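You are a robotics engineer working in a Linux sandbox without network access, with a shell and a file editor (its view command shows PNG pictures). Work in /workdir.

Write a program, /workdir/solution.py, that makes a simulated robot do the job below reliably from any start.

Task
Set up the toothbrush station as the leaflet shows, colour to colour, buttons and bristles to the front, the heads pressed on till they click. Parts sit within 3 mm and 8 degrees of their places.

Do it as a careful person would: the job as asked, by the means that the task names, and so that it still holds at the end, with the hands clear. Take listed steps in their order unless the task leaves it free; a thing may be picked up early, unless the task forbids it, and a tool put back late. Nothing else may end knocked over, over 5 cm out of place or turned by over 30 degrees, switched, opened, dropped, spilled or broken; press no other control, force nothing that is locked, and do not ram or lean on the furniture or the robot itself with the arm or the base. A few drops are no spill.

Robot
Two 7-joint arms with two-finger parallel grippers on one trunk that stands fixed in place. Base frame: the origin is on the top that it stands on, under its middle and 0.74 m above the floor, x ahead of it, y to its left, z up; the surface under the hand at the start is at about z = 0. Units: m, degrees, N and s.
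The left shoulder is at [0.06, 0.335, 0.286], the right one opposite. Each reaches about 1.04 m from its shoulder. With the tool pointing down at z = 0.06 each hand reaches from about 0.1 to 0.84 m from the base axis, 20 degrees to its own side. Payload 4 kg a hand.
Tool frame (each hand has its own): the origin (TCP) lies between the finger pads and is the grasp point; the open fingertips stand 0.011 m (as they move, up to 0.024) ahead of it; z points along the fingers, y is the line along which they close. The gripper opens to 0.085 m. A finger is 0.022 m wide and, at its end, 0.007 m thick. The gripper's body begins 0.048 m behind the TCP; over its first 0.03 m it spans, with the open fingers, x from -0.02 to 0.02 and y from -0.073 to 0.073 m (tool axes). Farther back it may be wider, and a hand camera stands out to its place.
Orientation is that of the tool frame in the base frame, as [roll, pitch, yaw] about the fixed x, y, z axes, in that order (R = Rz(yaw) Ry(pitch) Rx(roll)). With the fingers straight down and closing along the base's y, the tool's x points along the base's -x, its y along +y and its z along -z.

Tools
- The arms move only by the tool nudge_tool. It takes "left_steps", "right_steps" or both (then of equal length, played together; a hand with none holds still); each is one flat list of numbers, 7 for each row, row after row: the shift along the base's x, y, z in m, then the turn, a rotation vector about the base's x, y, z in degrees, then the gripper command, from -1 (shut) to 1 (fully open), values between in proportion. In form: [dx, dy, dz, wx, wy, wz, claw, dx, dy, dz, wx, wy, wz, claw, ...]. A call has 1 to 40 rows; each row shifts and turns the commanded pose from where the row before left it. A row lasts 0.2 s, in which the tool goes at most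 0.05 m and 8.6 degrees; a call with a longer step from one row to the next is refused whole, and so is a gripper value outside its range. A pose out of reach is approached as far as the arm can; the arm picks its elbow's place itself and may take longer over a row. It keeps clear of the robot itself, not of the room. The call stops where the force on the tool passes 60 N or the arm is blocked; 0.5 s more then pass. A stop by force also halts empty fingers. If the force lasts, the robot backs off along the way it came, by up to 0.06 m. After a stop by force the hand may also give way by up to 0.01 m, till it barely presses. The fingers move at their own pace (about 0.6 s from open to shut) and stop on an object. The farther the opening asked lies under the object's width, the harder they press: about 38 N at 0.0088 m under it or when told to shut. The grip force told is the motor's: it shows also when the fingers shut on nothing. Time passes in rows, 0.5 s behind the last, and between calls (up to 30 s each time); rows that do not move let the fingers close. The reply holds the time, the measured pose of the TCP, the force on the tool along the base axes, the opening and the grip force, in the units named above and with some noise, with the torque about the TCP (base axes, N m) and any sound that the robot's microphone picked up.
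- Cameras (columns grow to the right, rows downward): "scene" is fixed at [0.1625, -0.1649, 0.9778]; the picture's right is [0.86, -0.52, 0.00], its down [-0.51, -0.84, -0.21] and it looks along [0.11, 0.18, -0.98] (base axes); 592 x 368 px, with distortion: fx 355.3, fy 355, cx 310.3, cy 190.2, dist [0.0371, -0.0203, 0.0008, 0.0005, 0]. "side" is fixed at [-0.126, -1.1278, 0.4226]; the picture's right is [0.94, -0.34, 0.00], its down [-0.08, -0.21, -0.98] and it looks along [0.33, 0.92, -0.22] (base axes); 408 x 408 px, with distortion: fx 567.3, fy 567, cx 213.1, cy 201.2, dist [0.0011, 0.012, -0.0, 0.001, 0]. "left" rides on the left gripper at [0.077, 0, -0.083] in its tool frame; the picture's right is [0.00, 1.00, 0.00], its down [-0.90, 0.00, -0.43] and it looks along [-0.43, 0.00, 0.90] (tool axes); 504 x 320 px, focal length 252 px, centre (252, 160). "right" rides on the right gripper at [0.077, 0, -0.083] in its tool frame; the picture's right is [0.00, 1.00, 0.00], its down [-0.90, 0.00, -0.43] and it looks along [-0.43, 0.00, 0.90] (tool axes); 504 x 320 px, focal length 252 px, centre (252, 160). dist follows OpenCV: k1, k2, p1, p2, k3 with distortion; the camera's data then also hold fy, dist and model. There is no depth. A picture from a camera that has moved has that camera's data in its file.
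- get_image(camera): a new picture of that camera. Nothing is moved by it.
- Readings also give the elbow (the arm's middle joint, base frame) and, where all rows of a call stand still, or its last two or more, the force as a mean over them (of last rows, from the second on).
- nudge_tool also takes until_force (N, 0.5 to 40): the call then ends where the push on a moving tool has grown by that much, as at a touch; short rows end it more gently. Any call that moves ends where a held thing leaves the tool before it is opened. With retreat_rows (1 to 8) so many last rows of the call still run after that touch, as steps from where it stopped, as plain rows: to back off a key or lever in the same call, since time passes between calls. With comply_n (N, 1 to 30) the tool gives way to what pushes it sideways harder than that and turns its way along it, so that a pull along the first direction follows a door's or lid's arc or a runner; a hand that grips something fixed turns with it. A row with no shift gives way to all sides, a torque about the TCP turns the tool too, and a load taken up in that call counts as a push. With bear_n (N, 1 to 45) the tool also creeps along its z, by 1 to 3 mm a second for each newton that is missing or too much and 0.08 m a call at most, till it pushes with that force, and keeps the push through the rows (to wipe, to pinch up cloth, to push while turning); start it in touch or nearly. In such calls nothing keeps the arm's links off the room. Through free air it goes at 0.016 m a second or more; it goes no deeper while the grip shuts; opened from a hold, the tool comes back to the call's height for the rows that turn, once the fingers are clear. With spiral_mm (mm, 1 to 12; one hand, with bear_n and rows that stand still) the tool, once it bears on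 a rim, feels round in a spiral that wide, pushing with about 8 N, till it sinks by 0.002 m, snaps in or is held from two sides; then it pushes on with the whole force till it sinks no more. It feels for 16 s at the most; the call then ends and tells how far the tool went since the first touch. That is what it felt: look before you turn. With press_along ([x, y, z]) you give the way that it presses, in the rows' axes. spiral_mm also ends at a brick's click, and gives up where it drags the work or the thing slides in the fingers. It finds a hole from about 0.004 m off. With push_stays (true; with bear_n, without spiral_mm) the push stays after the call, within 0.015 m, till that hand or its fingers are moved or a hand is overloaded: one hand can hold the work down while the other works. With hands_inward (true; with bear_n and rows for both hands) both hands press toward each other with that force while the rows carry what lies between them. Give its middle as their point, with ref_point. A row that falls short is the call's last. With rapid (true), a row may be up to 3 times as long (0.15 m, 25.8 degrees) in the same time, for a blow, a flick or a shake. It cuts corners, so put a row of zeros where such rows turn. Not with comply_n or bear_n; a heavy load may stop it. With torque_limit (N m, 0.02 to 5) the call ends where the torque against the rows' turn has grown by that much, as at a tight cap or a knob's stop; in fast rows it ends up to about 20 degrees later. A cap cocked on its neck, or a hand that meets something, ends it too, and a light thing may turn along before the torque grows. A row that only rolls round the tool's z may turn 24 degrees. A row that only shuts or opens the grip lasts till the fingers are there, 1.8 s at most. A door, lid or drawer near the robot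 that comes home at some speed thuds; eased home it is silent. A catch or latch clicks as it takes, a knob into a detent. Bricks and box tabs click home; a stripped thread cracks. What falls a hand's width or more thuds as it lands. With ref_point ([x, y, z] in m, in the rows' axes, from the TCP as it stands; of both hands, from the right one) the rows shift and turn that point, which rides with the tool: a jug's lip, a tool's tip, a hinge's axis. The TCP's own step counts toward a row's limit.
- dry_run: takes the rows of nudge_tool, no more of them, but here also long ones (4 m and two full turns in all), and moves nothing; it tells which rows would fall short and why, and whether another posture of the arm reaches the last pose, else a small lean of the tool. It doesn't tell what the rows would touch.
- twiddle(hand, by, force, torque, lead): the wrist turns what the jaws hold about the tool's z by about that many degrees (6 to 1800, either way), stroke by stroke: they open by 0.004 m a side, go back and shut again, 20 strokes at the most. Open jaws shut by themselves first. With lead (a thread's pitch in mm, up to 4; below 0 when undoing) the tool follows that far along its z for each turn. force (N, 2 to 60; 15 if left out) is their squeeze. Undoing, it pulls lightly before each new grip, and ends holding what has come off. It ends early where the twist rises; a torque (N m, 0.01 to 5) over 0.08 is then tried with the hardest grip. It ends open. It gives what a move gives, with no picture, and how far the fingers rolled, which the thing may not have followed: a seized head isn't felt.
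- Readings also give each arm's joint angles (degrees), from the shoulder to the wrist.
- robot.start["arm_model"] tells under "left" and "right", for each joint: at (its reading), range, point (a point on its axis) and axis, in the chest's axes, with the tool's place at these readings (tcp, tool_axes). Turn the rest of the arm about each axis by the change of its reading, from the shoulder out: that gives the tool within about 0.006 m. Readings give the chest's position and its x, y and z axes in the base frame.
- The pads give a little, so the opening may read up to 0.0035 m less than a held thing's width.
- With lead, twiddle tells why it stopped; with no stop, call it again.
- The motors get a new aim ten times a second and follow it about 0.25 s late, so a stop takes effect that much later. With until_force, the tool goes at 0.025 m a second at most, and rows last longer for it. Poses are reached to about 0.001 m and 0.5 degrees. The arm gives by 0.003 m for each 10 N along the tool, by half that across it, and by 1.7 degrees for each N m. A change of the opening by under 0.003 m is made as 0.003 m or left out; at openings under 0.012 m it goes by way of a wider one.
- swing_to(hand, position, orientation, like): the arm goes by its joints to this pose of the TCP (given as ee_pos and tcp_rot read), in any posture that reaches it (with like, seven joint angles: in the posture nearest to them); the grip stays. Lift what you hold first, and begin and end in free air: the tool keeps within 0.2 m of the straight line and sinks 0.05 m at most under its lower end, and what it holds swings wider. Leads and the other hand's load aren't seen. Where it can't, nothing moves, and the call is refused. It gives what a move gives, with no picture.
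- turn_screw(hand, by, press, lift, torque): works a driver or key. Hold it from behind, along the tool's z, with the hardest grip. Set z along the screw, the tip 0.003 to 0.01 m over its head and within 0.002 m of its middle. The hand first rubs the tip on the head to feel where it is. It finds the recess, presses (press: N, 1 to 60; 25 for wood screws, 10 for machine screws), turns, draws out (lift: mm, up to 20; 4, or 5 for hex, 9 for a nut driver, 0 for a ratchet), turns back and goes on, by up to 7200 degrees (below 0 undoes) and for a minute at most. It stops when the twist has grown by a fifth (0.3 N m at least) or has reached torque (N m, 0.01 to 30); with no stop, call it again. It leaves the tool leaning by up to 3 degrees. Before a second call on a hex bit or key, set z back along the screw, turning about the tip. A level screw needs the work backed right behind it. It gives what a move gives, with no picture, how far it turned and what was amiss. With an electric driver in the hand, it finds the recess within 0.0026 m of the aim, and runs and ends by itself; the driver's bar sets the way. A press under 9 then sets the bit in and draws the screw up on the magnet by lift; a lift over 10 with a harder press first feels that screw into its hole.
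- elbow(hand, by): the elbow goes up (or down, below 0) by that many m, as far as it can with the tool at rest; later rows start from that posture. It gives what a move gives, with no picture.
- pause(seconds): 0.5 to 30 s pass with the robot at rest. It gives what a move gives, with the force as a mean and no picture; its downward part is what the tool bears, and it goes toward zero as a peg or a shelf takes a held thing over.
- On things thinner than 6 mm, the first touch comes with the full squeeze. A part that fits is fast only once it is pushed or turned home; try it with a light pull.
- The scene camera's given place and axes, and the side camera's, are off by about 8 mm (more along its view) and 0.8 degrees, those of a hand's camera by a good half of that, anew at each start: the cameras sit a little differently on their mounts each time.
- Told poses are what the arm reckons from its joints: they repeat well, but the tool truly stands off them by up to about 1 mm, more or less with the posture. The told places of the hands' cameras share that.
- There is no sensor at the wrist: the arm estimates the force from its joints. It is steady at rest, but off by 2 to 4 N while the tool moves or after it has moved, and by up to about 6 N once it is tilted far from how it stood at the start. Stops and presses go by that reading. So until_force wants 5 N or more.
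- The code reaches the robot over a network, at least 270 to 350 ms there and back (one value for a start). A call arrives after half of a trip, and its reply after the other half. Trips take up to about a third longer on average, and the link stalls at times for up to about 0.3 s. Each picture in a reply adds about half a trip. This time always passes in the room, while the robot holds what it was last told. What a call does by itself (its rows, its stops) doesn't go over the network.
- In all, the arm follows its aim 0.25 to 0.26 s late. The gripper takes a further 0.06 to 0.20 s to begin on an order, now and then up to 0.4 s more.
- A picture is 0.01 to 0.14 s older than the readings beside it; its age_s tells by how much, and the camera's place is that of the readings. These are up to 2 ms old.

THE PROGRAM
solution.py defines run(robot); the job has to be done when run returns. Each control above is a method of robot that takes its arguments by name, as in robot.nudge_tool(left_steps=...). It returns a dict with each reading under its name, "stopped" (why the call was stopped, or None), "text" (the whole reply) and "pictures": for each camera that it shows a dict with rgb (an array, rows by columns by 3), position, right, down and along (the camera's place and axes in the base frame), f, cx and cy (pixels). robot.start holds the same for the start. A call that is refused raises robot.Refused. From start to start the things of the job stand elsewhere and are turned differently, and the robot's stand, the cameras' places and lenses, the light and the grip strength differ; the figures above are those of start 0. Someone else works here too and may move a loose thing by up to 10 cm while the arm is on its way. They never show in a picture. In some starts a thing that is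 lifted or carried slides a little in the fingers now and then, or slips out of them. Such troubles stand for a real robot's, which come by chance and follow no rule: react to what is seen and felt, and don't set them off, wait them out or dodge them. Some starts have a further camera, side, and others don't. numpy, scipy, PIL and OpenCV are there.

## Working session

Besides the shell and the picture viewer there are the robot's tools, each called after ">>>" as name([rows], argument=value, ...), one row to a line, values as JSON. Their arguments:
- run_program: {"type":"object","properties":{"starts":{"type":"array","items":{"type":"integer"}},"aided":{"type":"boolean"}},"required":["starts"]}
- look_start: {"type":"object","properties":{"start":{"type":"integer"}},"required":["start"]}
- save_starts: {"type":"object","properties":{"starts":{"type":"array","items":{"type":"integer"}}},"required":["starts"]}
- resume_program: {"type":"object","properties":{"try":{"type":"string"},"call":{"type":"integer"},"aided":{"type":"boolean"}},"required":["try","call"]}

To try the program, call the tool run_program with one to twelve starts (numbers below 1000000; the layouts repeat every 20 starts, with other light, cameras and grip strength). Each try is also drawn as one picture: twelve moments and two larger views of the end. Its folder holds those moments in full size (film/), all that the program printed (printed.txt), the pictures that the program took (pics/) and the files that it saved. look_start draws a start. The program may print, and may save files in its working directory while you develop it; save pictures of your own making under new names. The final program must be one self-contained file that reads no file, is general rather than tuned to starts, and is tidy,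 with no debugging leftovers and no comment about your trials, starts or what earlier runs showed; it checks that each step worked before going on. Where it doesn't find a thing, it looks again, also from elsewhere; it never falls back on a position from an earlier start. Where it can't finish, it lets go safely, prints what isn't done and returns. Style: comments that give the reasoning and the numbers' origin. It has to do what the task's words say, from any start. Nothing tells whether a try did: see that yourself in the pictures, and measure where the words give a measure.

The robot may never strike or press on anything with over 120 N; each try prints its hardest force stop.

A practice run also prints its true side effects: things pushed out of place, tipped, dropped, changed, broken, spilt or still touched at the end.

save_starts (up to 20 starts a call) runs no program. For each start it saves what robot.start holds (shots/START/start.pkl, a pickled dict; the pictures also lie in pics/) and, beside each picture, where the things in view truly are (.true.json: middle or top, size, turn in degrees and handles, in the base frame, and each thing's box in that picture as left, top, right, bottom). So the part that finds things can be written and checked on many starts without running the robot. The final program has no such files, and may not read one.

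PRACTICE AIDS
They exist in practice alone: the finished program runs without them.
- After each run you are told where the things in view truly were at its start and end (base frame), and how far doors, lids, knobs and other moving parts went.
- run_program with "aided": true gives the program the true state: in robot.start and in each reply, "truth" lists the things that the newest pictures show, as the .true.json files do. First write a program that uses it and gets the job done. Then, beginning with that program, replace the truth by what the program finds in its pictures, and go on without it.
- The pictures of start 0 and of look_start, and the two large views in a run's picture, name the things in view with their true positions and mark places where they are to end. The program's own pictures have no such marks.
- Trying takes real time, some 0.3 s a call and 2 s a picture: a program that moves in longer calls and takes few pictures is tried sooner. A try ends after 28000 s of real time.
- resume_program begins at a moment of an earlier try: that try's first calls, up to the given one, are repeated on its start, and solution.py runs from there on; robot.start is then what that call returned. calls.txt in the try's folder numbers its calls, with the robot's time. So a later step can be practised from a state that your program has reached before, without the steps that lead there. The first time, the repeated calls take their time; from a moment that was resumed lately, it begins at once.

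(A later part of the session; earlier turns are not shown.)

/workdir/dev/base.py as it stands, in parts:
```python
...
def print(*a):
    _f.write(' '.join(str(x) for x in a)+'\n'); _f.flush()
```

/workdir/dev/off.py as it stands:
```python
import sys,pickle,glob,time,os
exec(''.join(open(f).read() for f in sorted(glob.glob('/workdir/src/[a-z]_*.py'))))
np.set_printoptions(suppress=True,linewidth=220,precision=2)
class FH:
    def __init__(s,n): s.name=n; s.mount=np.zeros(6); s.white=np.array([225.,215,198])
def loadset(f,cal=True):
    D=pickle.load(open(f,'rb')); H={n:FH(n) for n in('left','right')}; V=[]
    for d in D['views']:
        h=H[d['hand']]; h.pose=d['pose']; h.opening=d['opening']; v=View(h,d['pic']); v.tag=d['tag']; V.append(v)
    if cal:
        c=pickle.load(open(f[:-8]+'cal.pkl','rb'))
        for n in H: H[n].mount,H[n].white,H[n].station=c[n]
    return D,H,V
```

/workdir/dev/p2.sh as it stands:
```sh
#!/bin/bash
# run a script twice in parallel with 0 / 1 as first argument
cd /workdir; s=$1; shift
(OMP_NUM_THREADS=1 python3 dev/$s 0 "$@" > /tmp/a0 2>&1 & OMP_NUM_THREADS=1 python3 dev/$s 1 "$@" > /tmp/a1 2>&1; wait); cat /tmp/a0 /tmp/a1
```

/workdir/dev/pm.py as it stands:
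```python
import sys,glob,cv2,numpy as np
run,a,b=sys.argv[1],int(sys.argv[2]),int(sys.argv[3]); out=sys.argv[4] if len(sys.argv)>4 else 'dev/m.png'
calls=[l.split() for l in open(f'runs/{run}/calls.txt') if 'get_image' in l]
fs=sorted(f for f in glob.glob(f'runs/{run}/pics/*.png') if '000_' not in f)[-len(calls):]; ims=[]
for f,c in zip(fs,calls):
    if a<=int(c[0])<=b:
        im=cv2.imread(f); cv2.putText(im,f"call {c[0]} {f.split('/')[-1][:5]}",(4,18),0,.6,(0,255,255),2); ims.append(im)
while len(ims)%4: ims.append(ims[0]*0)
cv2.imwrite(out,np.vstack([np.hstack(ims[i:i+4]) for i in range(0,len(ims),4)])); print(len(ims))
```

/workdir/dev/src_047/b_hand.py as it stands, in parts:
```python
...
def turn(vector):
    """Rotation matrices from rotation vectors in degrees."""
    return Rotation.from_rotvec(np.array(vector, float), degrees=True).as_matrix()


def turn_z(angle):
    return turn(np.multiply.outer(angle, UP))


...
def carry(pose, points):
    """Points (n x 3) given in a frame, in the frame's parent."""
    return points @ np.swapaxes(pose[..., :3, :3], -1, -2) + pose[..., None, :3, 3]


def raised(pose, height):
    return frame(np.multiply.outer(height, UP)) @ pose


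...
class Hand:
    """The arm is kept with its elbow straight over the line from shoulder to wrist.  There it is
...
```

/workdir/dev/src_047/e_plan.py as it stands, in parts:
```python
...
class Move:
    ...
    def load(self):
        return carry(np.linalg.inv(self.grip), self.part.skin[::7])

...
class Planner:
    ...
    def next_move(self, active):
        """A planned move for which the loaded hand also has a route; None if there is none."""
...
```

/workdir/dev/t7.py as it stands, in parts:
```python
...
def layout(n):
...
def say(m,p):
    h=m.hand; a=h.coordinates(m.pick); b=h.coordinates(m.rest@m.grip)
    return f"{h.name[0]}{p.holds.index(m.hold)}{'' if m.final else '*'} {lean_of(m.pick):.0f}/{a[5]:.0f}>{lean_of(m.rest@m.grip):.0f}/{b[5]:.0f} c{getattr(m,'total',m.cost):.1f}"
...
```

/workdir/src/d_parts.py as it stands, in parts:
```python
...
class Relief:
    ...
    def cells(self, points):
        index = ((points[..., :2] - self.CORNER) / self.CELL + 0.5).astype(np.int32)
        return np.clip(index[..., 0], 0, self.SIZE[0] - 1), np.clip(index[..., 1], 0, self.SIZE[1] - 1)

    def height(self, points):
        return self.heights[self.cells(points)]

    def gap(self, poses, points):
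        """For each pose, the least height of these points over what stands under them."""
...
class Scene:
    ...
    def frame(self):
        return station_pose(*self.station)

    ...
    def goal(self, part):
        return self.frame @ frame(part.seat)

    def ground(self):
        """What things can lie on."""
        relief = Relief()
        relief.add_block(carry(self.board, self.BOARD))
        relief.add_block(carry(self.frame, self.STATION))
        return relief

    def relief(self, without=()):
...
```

```bash
cd /workdir && python3 dev/pm.py 048_start1110 130 150; head -c 2500 dev/t7.py; grep -l "random" dev/t4[0-9].py dev/t5[0-9].py dev/t3[0-9].py | xargs head -qn1
```

```text
8
# offline planner test on the true layouts
exec(open('/workdir/dev/off.py').read())
import re
st=pickle.load(open('/workdir/shots/8/start.pkl','rb'))
Rb=type('R',(),dict(start=st))()
def layout(n):
    b=open('/workdir/dev/tr.txt').read().split('--- ')[1+n].strip().split('\n')[1:]
    T=[(m[1],np.array(eval(m[2])),float(m[4]),float(m[5])) for m in (re.match(r'\s*(.*?) (\[.*?\]) (\[.*?\]) (\S+) (\S+)',l) for l in b)]
    sc=Scene(); S=[t for t in T if 'station' in t[0]][0][1]; sc.set_station([S[0],S[1],0]); hs=list(sc.heads)
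    for name,c,yaw,tilt in T:
        if 'head' in name: p=hs.pop(0); p.pose=frame(c+[.0035,0,0])
        elif 'handle' in name or 'ring' in name or 'timer' in name:
            p=[p for p in sc.parts if p.name==name.replace(' brush','')][0]; R=np.eye(3)
            if 0<tilt<180: R=turn([0,-tilt,0]) if not (n==10 and 'timer' in name) else turn([tilt,0,0])
            if 'ring' in name and tilt==90: R=turn_z(yaw)@R
            p.pose=frame(c,R)
            if tilt in(0,90,180): u=p.underside(p.pose); p.pose[2,3]=u+BOARD_TOP*(c[2]-u>.0045)
            if n==7 and 'orange brush ring' in name: p.pose=frame([.2812,.3162,.010],turn([-49,0,0]))
        else: continue
        if p.stand is not None: sc.stands.append(p.stand+np.r_[p.pose[:2,3],0])
    return sc
def say(m,p):
    h=m.hand; a=h.coordinates(m.pick); b=h.coordinates(m.rest@m.grip)
    return f"{h.name[0]}{p.holds.index(m.hold)}{'' if m.final else '*'} {lean_of(m.pick):.0f}/{a[5]:.0f}>{lean_of(m.rest@m.grip):.0f}/{b[5]:.0f} c{getattr(m,'total',m.cost):.1f}"
if __name__=='__main__':
  for n in map(int,sys.argv[1:]):
    sc=layout(n); H=[Hand(Rb,'left'),Hand(Rb,'right')]; act=H[0]; H[0].wall=sc.wall; out=[]; t0=time.time()
    for p in sc.parts:
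        for k in range(3):
            m=Planner(sc,H,p).next_move(act)
            if m is None: out.append(p.name+' NONE'); break
            act=h=m.hand; p.bad_picks=[]; h.pose=m.pick; h.jaws=m.hold.width; h.load=carry(np.linalg.inv(m.grip),p.skin[::7])
            r=Room(sc,h,[p]).route(h,h.over(m.rest@m.grip,p.entry+.008)); h.load=None
            out.append(say(m,p)+(' NOROUTE' if r is None else f' z{r[0][2,3]-m.pick[2,3]:.2f}')); p.pose=m.rest
            if m.final: break
    print(n,f'{time.time()-t0:.0f}s',' | '.join(out),flush=True)
exec(open('/workdir/dev/t12.py').read().split("if __name__")[0])
# all layouts with estimation errors: how often is there no plan, or a roundabout one
# rings / timer touching things, with estimation errors
# random drops: plans and routes
```

View /workdir/dev/m.png

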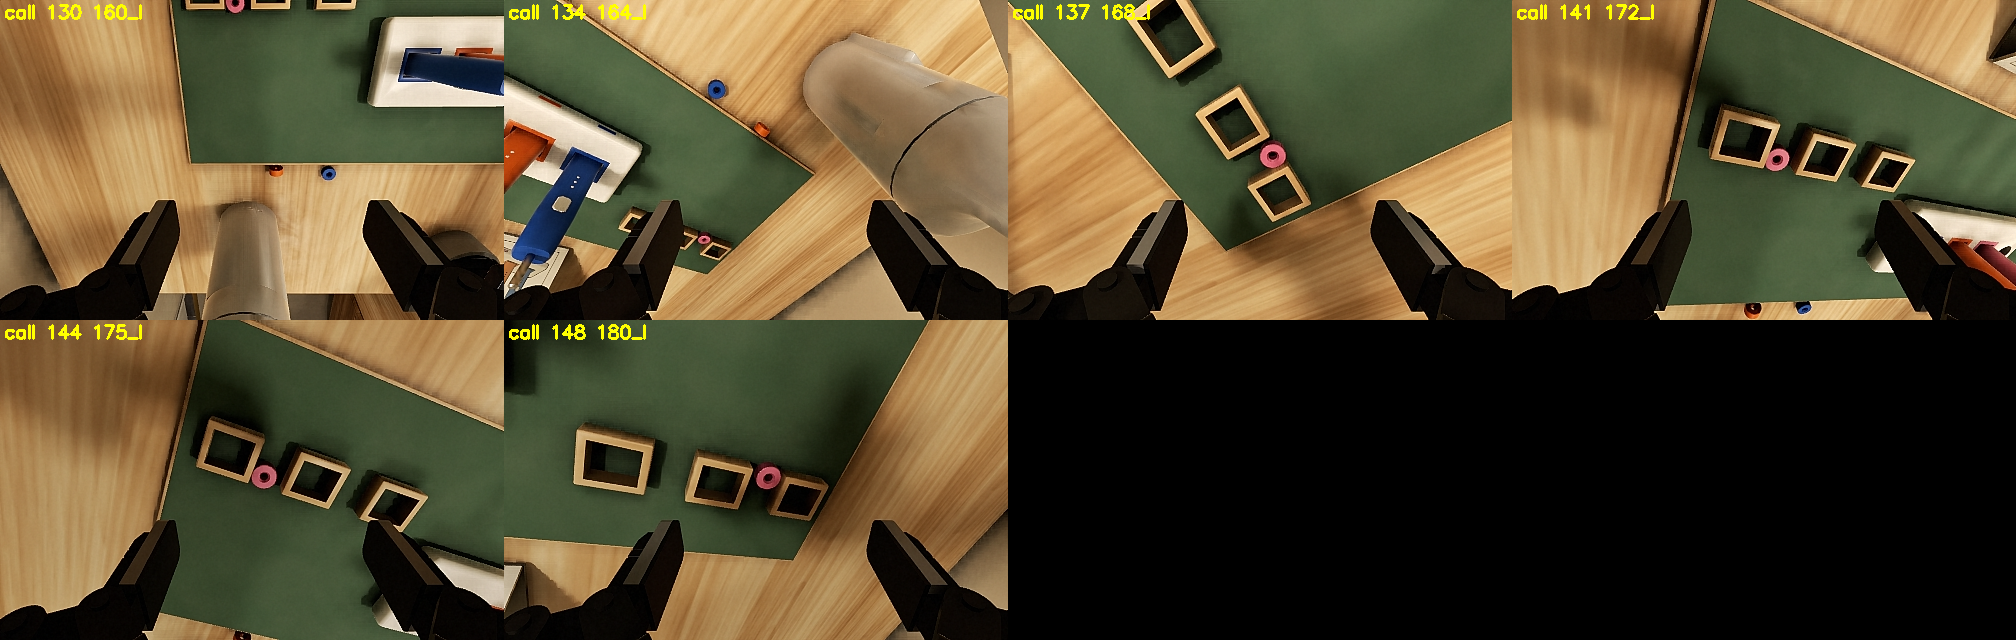

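```bash
cd /workdir && f=$(grep -l "random drops: plans" dev/t*.py); echo $f; cat $f; f=$(grep -l "touching things, with" dev/t*.py); echo $f; cat $f; grep -h "! search" runs/*/log.txt | grep -v None | awk '{$1="";print}' | cut -c1-70 | sort | head -70
```

```text
dev/t22.py dev/t31.py
# random drops: plans and routes
exec(open('/workdir/dev/t7.py').read().split("if __name__")[0])
seed=int(sys.argv[1]); N=int(sys.argv[2]); rng=np.random.default_rng(seed+int(sys.argv[3]) if len(sys.argv)>3 else seed); out=[]
def drop(sc,p):
    while True:
        R=turn_z(rng.uniform(0,360))
        lying=rng.random()<(0.25 if isinstance(p,Ring) else 0.9)
        if lying: R=R@turn([0,90,0])@turn_z(rng.choice([0,90,180,270]) if isinstance(p,Handle) else rng.choice([90,180,270,rng.uniform(0,360)]))
        if lying and isinstance(p,Head):
            R=turn_z(rng.uniform(0,360))@[turn([0,92,0])@turn_z(90),turn([0,92,0])@turn_z(270),turn([0,83,0])@turn_z(180),turn([0,95,0])][rng.integers(4)]
        S=sc.station; q=frame([rng.uniform(.1,S[0]+.165),S[1]+rng.uniform(-.36,.36),0],R); q=raised(q,-sc.ground().gap(q,p.hull))
        w=carry(q,p.skin); g=sc.ground().height(w)
        if sc.relief([p]).gap(q,p.skin)>-.0005 and np.ptp(g)<.002: return q
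for i in range(N):
    n=int(rng.integers(20)); sc=layout(n); H=[Hand(Rb,'left'),Hand(Rb,'right')]; H[0].wall=sc.wall; k=int(rng.choice([0,1,2,3,4,5,6,7,8,6,7,8,9,9]))
    for p in sc.parts[:k]: p.pose=sc.goal(p)
    p=sc.parts[k]; p.pose=drop(sc,p); act=H[int(rng.integers(2))]; t0=time.time(); rec=dict(n=n,k=k,pose=p.pose.copy(),moves=[]); txt=[]
    for j in range(6):
        m=Planner(sc,H,p).next_move(act)
        if m is None: txt.append('NONE'); break
        act=h=m.hand; p.bad_picks=[]; h.pose=h.park; h.jaws=m.opening
        height=carry(p.pose,p.hull)[:,2].max()+.02-carry(m.pick,finger_points(m.opening))[:,2].min()
        a=Room(sc,h).route(h,h.over(m.pick,height))
        h.pose=m.pick; h.jaws=m.hold.width; h.load=carry(np.linalg.inv(m.grip),p.skin[::7])
        b=Room(sc,h,[p]).route(h,h.over(m.rest@m.grip,p.entry+.02 if m.final else m.stop+.012)); h.load=None
        txt.append(say(m,p)+(' NOROUTE1' if a is None else '')+(' NOROUTE2' if b is None else '')); p.pose=frame(m.rest[:3,3]+rng.normal(0,.002,3)*[1,1,0],turn_z(rng.normal(0,3))@m.rest[:3,:3])
        if a and b: rec['moves'].append(dict(hand=h.name,a=a+[m.pick],b=b+[raised(m.rest@m.grip,m.stop)],opening=m.opening,width=m.hold.width))
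        h.pose=h.park
        if m.final: break
    rec['txt']=txt; out.append(rec)
    print(n,p.name,rec['pose'][:3,3].round(3).tolist(),rec['pose'][:3,2].round(2),f'{time.time()-t0:.0f}s',' | '.join(txt),flush=True)
pickle.dump(out,open(f'/workdir/dev/drops{seed}.pkl','wb'))
# random drops: plans and routes
exec(open('/workdir/dev/t7.py').read().split("if __name__")[0])
seed=int(sys.argv[1]); N=int(sys.argv[2]); rng=np.random.default_rng(seed+int(sys.argv[3]) if len(sys.argv)>3 else seed); out=[]
def drop(sc,p):
    while True:
        R=turn_z(rng.uniform(0,360))
        lying=rng.random()<(0.25 if isinstance(p,Ring) else 0.9)
        if lying: R=R@turn([0,90,0])@turn_z(rng.choice([0,90,180,270]) if isinstance(p,Handle) else rng.choice([90,180,270,rng.uniform(0,360)]))
        S=sc.station; q=frame([rng.uniform(-.07,.09),rng.uniform(-.45,.42),0],R); q=raised(q,-sc.ground().gap(q,p.hull))
        w=carry(q,p.skin); g=sc.ground().height(w)
        if sc.relief([p]).gap(q,p.skin)>-.0005 and np.ptp(g)<.002: return q
for i in range(N):
    n=int(rng.integers(20)); sc=layout(n); H=[Hand(Rb,'left'),Hand(Rb,'right')]; H[0].wall=sc.wall; k=int(rng.choice([3,4,9,9]))
    for p in sc.parts[:k]: p.pose=sc.goal(p)
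    p=sc.parts[k]; p.pose=drop(sc,p); act=H[int(rng.integers(2))]; t0=time.time(); rec=dict(n=n,k=k,pose=p.pose.copy(),moves=[]); txt=[]
    for j in range(4):
        m=Planner(sc,H,p).next_move(act)
        if m is None: txt.append('NONE'); break
        act=h=m.hand; p.bad_picks=[]; h.pose=h.park; h.jaws=m.opening
        height=carry(p.pose,p.hull)[:,2].max()+.02-carry(m.pick,finger_points(m.opening))[:,2].min()
        a=Room(sc,h).route(h,h.over(m.pick,height))
        h.pose=m.pick; h.jaws=m.hold.width; h.load=carry(np.linalg.inv(m.grip),p.skin[::7])
        b=Room(sc,h,[p]).route(h,h.over(m.rest@m.grip,p.entry+.02 if m.final else m.stop+.012)); h.load=None
        txt.append(say(m,p)+(' NOROUTE1' if a is None else '')+(' NOROUTE2' if b is None else '')); p.pose=m.rest
        if a and b: rec['moves'].append(dict(hand=h.name,a=a+[m.pick],b=b+[raised(m.rest@m.grip,m.stop)],opening=m.opening,width=m.hold.width))
        h.pose=h.park
        if m.final: break
    rec['txt']=txt; out.append(rec)
    print(n,p.name,rec['pose'][:3,3].round(3).tolist(),rec['pose'][:3,2].round(2),f'{time.time()-t0:.0f}s',' | '.join(txt),flush=True)
pickle.dump(out,open(f'/workdir/dev/back{seed}.pkl','wb'))
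dev/t52.py
# rings / timer touching things, with estimation errors
exec(open('/workdir/dev/t7.py').read().split("if __name__")[0])
seed=int(sys.argv[1]); N=int(sys.argv[2]); rng=np.random.default_rng(seed+int(sys.argv[3])); KS=eval(os.environ.get('KS','(3,4,5)')); out=[]
def touching(sc,p):
    rel=sc.relief([p]); gr=sc.ground()
    while True:
        S=sc.station; q=frame([rng.uniform(.12,S[0]+.14),S[1]+rng.uniform(-.36,.36),0],turn_z(rng.uniform(0,360))); q=raised(q,-gr.gap(q,p.hull))
        w=carry(q,p.skin)
        if not(rel.gap(q,p.skin)>-.0005 and np.ptp(gr.height(w))<.002): continue
        d=turn_z(rng.uniform(0,360))[:,0]*.001
        for i in range(40):
            r=frame(d)@q
            if rel.gap(r,p.skin)<-.0005: return r
            if np.ptp(gr.height(carry(r,p.skin)))>.002: break
            q=r
for i in range(N):
    n=int(rng.integers(20)); sc=layout(n); H=[Hand(Rb,'left'),Hand(Rb,'right')]; H[0].wall=sc.wall; k=int(rng.choice(KS))
    for p in sc.parts[:k]: p.pose=sc.goal(p)
    p=sc.parts[k]; p.pose=touching(sc,p); rec=dict(n=n,k=k,pose=p.pose.copy()); t0=time.time()
    m=Planner(sc,H,p).next_move(H[0]); rec['txt']=[say(m,p) if m else 'NONE']; out.append(rec)
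    print(n,p.name,(p.pose[:3,3]-np.r_[sc.station[:2],0]).round(3),rec['txt'][0],f'{time.time()-t0:.0f}s',flush=True)
pickle.dump(out,open(f'/workdir/dev/drops{seed}.pkl','wb'))
 ! search HEAD blue handle [264 -213 15] t95 y-4 err[0.2 1.2 1.5] true
 ! search HEAD blue handle [295 -195 16] t92 y-95 err[-0.2 -0.8 0.7] t
 ! search HEAD blue handle [298 -198 16] t92 y-153 err[0.7 -0.9 0.7] t
 ! search HEAD blue handle [304 -168 16] t92 y57 err[-0.5 -0.8 0.6] tr
 ! search HEAD blue handle [311 187 24] t90 y-45 err[-0.1 0.4 -0.5] tr
 ! search HEAD blue handle [315 79 56] t110 y-114 err[-17.1 23.0 -149.
 ! search HEAD blue handle [332 -100 70] t10 y19 err[31.9 4.6 -117.0] 
 ! search HEAD blue handle [342 -71 40] t90 y-9 err[90.3 117.6 24.8] t
 ! search HEAD blue handle [347 -195 20] t83 y-23 err[0.5 -1.2 -0.1] t
 ! search HEAD blue handle [365 -355 44] t0 y1 err[-0.4 0.1 0.0] true 
 ! search HEAD blue handle [365 -85 44] t0 y-3 err[-0.0 0.3 0.0] true 
 ! search HEAD blue handle [366 -407 44] t0 y7 err[0.5 -2.0 -0.0] true
 ! search HEAD blue handle [366 -84 44] t0 y-0 err[0.2 0.5 -0.0] true 
 ! search HEAD blue handle [366 -85 44] t0 y-3 err[0.4 0.5 -0.0] true 
 ! search HEAD blue handle [366 -85 44] t0 y0 err[0.0 0.5 0.0] true t0
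 ! search HEAD blue handle [367 -227 44] t0 y-2 err[-2.1 0.1 0.0] true
 ! search HEAD blue handle [376 -89 44] t0 y-2 err[0.4 -1.1 -0.0] true
 ! search HEAD blue handle [412 -163 37] t54 y45 err[0.9 -1.2 1.5] tru
 ! search HEAD blue handle [413 -165 36] t53 y8 err[1.5 -1.0 0.4] true
 ! search HEAD blue handle [415 -305 44] t0 y4 err[-0.7 0.2 -0.0] true
 ! search HEAD blue handle [419 -292 44] t0 y-5 err[-1.5 0.3 0.0] true
 ! search HEAD blue handle [441 39 16] t92 y92 err[1.2 2.8 0.6] true t
 ! search HEAD blue handle [462 -198 16] t92 y35 err[0.5 -0.3 0.6] tru
 ! search HEAD blue handle [467 -272 15] t92 y115 err[1.7 0.1 0.4] tru
 ! search HEAD blue handle [481 -52 11] t90 y175 err[180.3 1.9 -173.6]
 ! search HEAD blue handle [695 -438 20] t63 y149 err[288.0 -275.4 -9.
 ! search HEAD orange handle [150 -162 13] t102 y-52 err[0.4 -0.2 3.0]
 ! search HEAD orange handle [267 -347 20] t83 y23 err[-0.1 -0.7 -0.1]
 ! search HEAD orange handle [301 181 40] t92 y87 err[3.3 133.7 -147.4
 ! search HEAD orange handle [303 -245 16] t92 y-149 err[-0.1 0.1 0.7]
 ! search HEAD orange handle [305 -192 16] t92 y-151 err[-0.1 0.0 0.7]
 ! search HEAD orange handle [307 -110 20] t83 y-20 err[1.5 -0.4 -0.1]
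 ! search HEAD orange handle [349 -178 16] t92 y-173 err[1.5 -1.2 0.7]
 ! search HEAD orange handle [352 -112 44] t0 y3 err[-2.3 0.4 -0.0] tr
 ! search HEAD orange handle [355 -138 33] t59 y-132 err[0.4 -0.0 0.8]
 ! search HEAD orange handle [374 -302 20] t83 y24 err[-0.5 -0.4 -0.1]
 ! search HEAD orange handle [421 -138 44] t0 y-13 err[-1.3 0.8 0.0] t
 ! search HEAD orange handle [481 177 36] t16 y-149 err[186.4 135.0 -1
 ! search HEAD orange handle [485 149 6] t94 y91 err[187.1 104.9 -177.
 ! search HEAD orange handle [486 -2 7] t92 y-176 err[127.4 143.2 -37.
 ! search HEAD orange handle [487 5 6] t94 y91 err[125.4 149.9 -34.9] 
 ! search HEAD pink handle [-224 353 29] t50 y-117 err[-470.0 360.7 -1
 ! search HEAD pink handle [-379 443 7] t90 y90 err[-625.9 447.7 -176.
 ! search HEAD pink handle [207 -62 74] t12 y-6 err[-43.1 -55.7 -113.0
 ! search HEAD pink handle [213 32 41] t90 y-174 err[-30.3 38.1 -147.0
 ! search HEAD pink handle [258 -147 16] t92 y-155 err[0.0 1.1 0.6] tr
 ! search HEAD pink handle [278 -183 20] t83 y1 err[-0.3 -0.8 -0.1] tr
 ! search HEAD pink handle [295 128 74] t7 y-3 err[44.7 134.3 -112.6] 
 ! search HEAD pink handle [302 -198 44] t0 y21 err[-0.2 0.4 0.0] true
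 ! search HEAD pink handle [302 -199 44] t0 y23 err[-0.5 -0.5 -0.0] tr
 ! search HEAD pink handle [308 -68 20] t90 y101 err[-3.9 -4.3 2.5] tr
 ! search HEAD pink handle [308 -71 22] t90 y-76 err[-4.6 -3.5 1.8] tr
 ! search HEAD pink handle [310 -69 22] t90 y-78 err[-2.6 -2.2 1.7] tr
 ! search HEAD pink handle [311 -67 22] t90 y-69 err[-2.0 1.6 2.2] tru
 ! search HEAD pink handle [312 -66 22] t90 y-67 err[-1.9 1.5 1.6] tru
 ! search HEAD pink handle [312 -66 22] t90 y-68 err[-1.2 1.7 1.7] tru
 ! search HEAD pink handle [312 -67 22] t90 y-69 err[-1.4 1.5 2.1] tru
 ! search HEAD pink handle [312 -67 22] t90 y-69 err[-1.8 1.4 2.1] tru
 ! search HEAD pink handle [312 -69 22] t90 y-77 err[-1.1 -2.1 1.7] tr
 ! search HEAD pink handle [313 -65 22] t81 y99 err[0.7 -0.5 2.3] true
 ! search HEAD pink handle [316 -164 16] t92 y59 err[0.4 -1.6 0.7] tru
 ! search HEAD pink handle [332 -256 20] t83 y-5 err[1.4 -0.5 -0.1] tr
 ! search HEAD pink handle [334 -174 16] t92 y-28 err[-0.2 -1.1 0.7] t
 ! search HEAD pink handle [337 -183 15] t95 y5 err[-0.0 -1.7 1.5] tru
 ! search HEAD pink handle [347 -261 20] t83 y-11 err[-0.1 0.9 -0.1] t
 ! search HEAD pink handle [350 319 36] t116 y87 err[102.6 323.4 -154.
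 ! search HEAD pink handle [353 -256 44] t0 y-2 err[-0.2 -1.9 0.0] tru
 ! search HEAD pink handle [366 -136 44] t0 y2 err[0.7 -0.7 -0.0] true
 ! search HEAD pink handle [369 -238 44] t0 y-8 err[0.1 -0.8 0.0] true
 ! search HEAD pink handle [408 -119 44] t0 y22 err[-0.7 0.4 -0.0] tru
```

```bash
cd /workdir && cat > dev/t68.py <<'E'
# random drops (half of them rolled against something): collect those without a plan
exec(open('/workdir/dev/t7.py').read().split("if __name__")[0])
def attitude(p,rng):
    R=turn_z(rng.uniform(0,360)); lying=rng.random()<(0.2 if isinstance(p,Ring) else 0.95)
    if lying: R=R@turn([0,90,0])@turn_z(rng.choice([0,90,180,270]))
    if lying and isinstance(p,Head): R=turn_z(rng.uniform(0,360))@[turn([0,92,0])@turn_z(90),turn([0,92,0])@turn_z(270),turn([0,83,0])@turn_z(180),turn([0,95,0])][rng.integers(4)]
    return R
def drop(sc,p,rng,touch):
    rel=sc.relief([p]); gr=sc.ground(); S=sc.station
    while True:
        q=frame([rng.uniform(.08,S[0]+.165),S[1]+rng.uniform(-.38,.38),0],attitude(p,rng)); q=raised(q,-gr.gap(q,p.hull))
        if not(rel.gap(q,p.skin)>-.0005 and np.ptp(gr.height(carry(q,p.skin)))<.002): continue
        if not touch: return q
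        d=turn_z(rng.uniform(0,360))[:,0]*.001
        for i in range(50):
            r=frame(d)@q
            if rel.gap(r,p.skin)<-.0005: return q
            if np.ptp(gr.height(carry(r,p.skin)))>.002: break
            q=r
def setup(n,k,pose=None):
    sc=layout(n); H=[Hand(Rb,'left'),Hand(Rb,'right')]; H[0].wall=sc.wall
    for p in sc.parts[:k]: p.pose=sc.goal(p)
    if pose is not None: sc.parts[k].pose=pose.copy()
    return sc,H,sc.parts[k]
if __name__=='__main__':
  seed=int(sys.argv[1]); N=int(sys.argv[2]); rng=np.random.default_rng(seed+100); out=[]
  for i in range(N):
    n=int(rng.integers(20)); k=int(rng.choice([0,1,2,3,4,5,3,4,5,6,7,8,6,7,8,9,9])); sc,H,p=setup(n,k); touch=i%2
    p.pose=drop(sc,p,rng,touch); rec=dict(n=n,k=k,pose=p.pose.copy(),touch=touch); t0=time.time()
    m=Planner(sc,H,p).next_move(H[0]); rec['txt']=say(m,p) if m else 'NONE'; rec['t']=time.time()-t0; out.append(rec)
    pickle.dump(out,open(f'/workdir/dev/wedge{seed}.pkl','wb'))
E
nohup dev/p2.sh t68.py 300 > /tmp/o68 2>&1 &
sleep 420; python3 - <<'E'
import pickle,numpy as np
R=sum([pickle.load(open(f'/workdir/dev/wedge{s}.pkl','rb')) for s in (0,1)],[])
for kind in range(4):
    for t in (0,1):
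        r=[x for x in R if x['k']//3==kind and x['touch']==t]; print(kind,t,len(r),sum(x['txt']=='NONE' for x in r),'t %.1f'%np.mean([x['t'] for x in r]))
E
```

```text
0 0 18 0 t 4.2
0 1 25 2 t 4.4
1 0 45 1 t 2.3
1 1 26 13 t 1.4
2 0 36 5 t 4.3
2 1 56 13 t 4.1
3 0 19 0 t 5.2
3 1 10 3 t 1.7
```

```bash
cd /workdir; md5sum solution.py; tail -5 solution.py; pgrep -af t68; cat /tmp/o68; python3 - <<'E'
import pickle,numpy as np
np.set_printoptions(suppress=True,precision=2)
R=sum([pickle.load(open(f'/workdir/dev/wedge{s}.pkl','rb')) for s in (0,1)],[])
for kind in range(4):
    for t in (0,1):
        r=[x for x in R if x['k']//3==kind and x['touch']==t]; print(kind,t,len(r),sum(x['txt']=='NONE' for x in r),'t %.1f'%np.mean([x['t'] for x in r]))
E
```

```text
b13b7c65cae8783ccdb1fd53c7093136  solution.py
def run(robot):
    job = Job(robot)
    missing = job.run()
    job.park()
    print('Not done: ' + ', '.join(missing) if missing else 'The station is set up.')
14688 /bin/bash dev/p2.sh t68.py 300
14690 /bin/bash dev/p2.sh t68.py 300
0 0 34 2 t 4.2
0 1 34 4 t 4.9
1 0 76 2 t 2.1
1 1 59 26 t 1.5
2 0 72 7 t 4.5
2 1 91 28 t 3.9
3 0 30 0 t 4.0
3 1 27 3 t 3.9
```

```bash
cd /workdir && sleep 200; cat > dev/t69.py <<'E'
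exec(open('/workdir/dev/t68.py').read().split("if __name__")[0])
def tile(sc,p,extra=(),r=40,z=2,txt=''):
    rel=sc.relief([p]); c=np.array(rel.cells(p.pose[:3,3])); h=np.pad(rel.heights,r)[c[0]:c[0]+2*r,c[1]:c[1]+2*r]
    im=cv2.resize(np.dstack([np.uint8(np.clip(h/.05,0,1)**.6*220+20)]*3),None,fx=z,fy=z,interpolation=0)
    px=lambda w:tuple(int(a) for a in (((w[:2]-rel.CORNER)/rel.CELL-c+r+.5)*z)[::-1])
    for pts,col in [(carry(p.pose,p.skin[::3]),(0,0,255))]+list(extra):
        for w in pts: cv2.circle(im,px(w),0,col,-1)
    im=np.ascontiguousarray(im[::-1,::-1]); cv2.putText(im,txt,(2,10),0,.35,(0,255,255),1); im[0]=im[:,0]=(255,100,0); return im
def montage(ims,n=10,out='/workdir/dev/m.png'):
    while len(ims)%n: ims.append(ims[0]*0)
    cv2.imwrite(out,np.vstack([np.hstack(ims[i:i+n]) for i in range(0,len(ims),n)]))
if __name__=='__main__':
    R=sum([pickle.load(open(f'/workdir/dev/wedge{s}.pkl','rb')) for s in (0,1)],[]); R=sorted([x for x in R if x['txt']=='NONE'],key=lambda x:x['k']//3)
    pickle.dump(R,open('/workdir/dev/stuck.pkl','wb')); ims=[]
    for i,x in enumerate(R):
        sc,H,p=setup(x['n'],x['k'],x['pose']); ims.append(tile(sc,p,txt=f"{i} k{x['k']} {x['pose'][0,3]:.2f},{x['pose'][1,3]:.2f} t{x['touch']}"))
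    montage(ims); print(len(R))
E
pgrep -af t68 | wc -l; OMP_NUM_THREADS=1 python3 dev/t69.py
```

```text
4Traceback (most recent call last):
  File "/workdir/dev/t69.py", line 1, in <module>
    exec(open('/workdir/dev/t68.py').read().split("if __name__")[0])
    ~~~~^^^^^^^^^^^^^^^^^^^^^^^^^^^^^^^^^^^^^^^^^^^^^^^^^^^^^^^^^^^^
  File "<string>", line 2
    exec(open('/workdir/dev/t7.py').read().split("
                                                 ^
SyntaxError: unterminated string literal (detected at line 2)
```

View /workdir/dev/m.png

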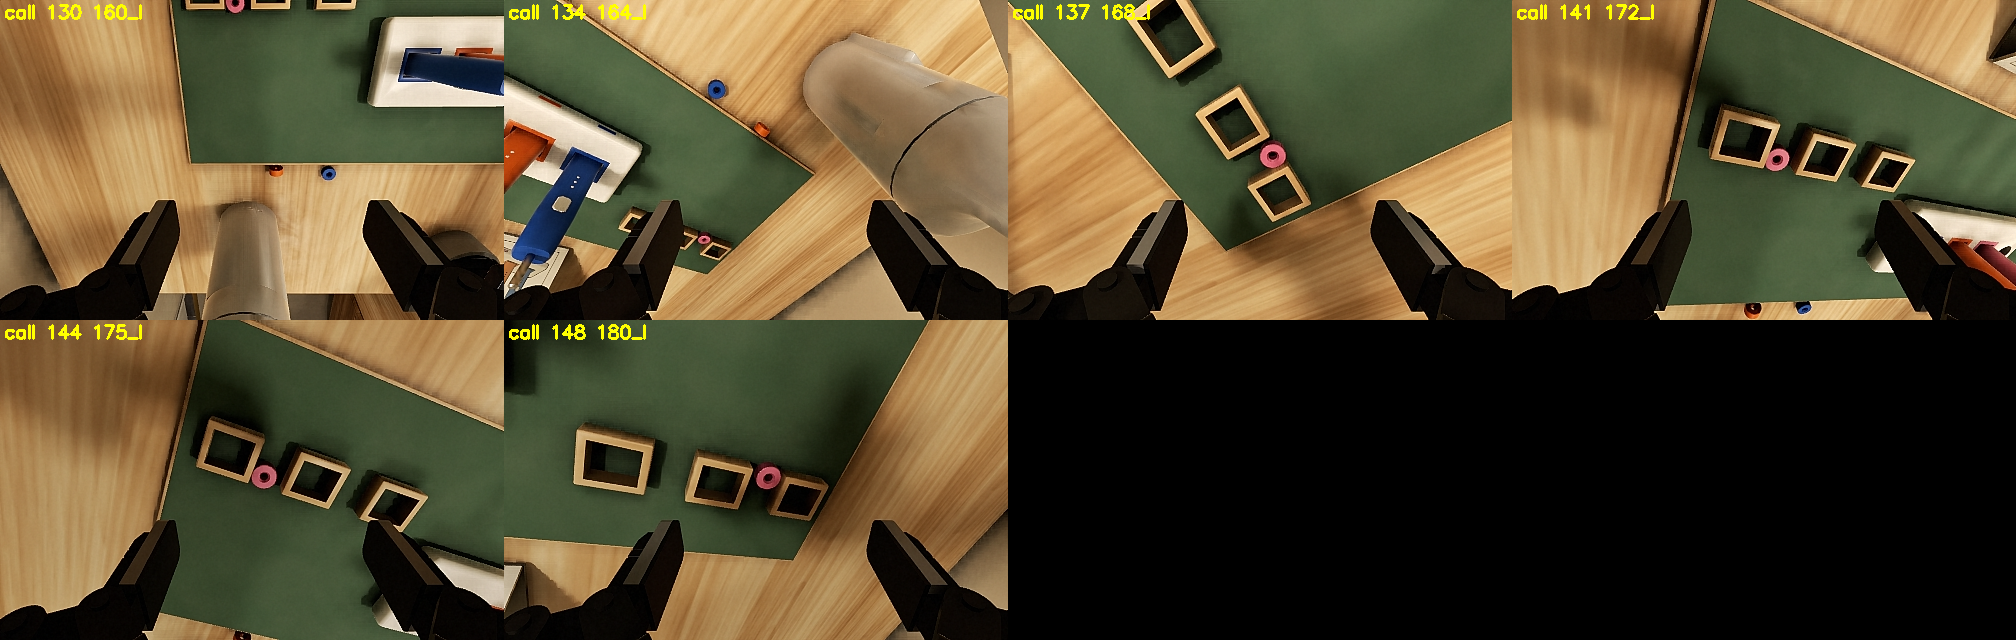

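```bash
cd /workdir && sed -i '1s/.*/exec(open("\/workdir\/dev\/t68.py").read().split("\\nif __name__")[0])/' dev/t69.py && OMP_NUM_THREADS=1 python3 dev/t69.py; pgrep -af t68 | wc -l
```

```text
94
4
```

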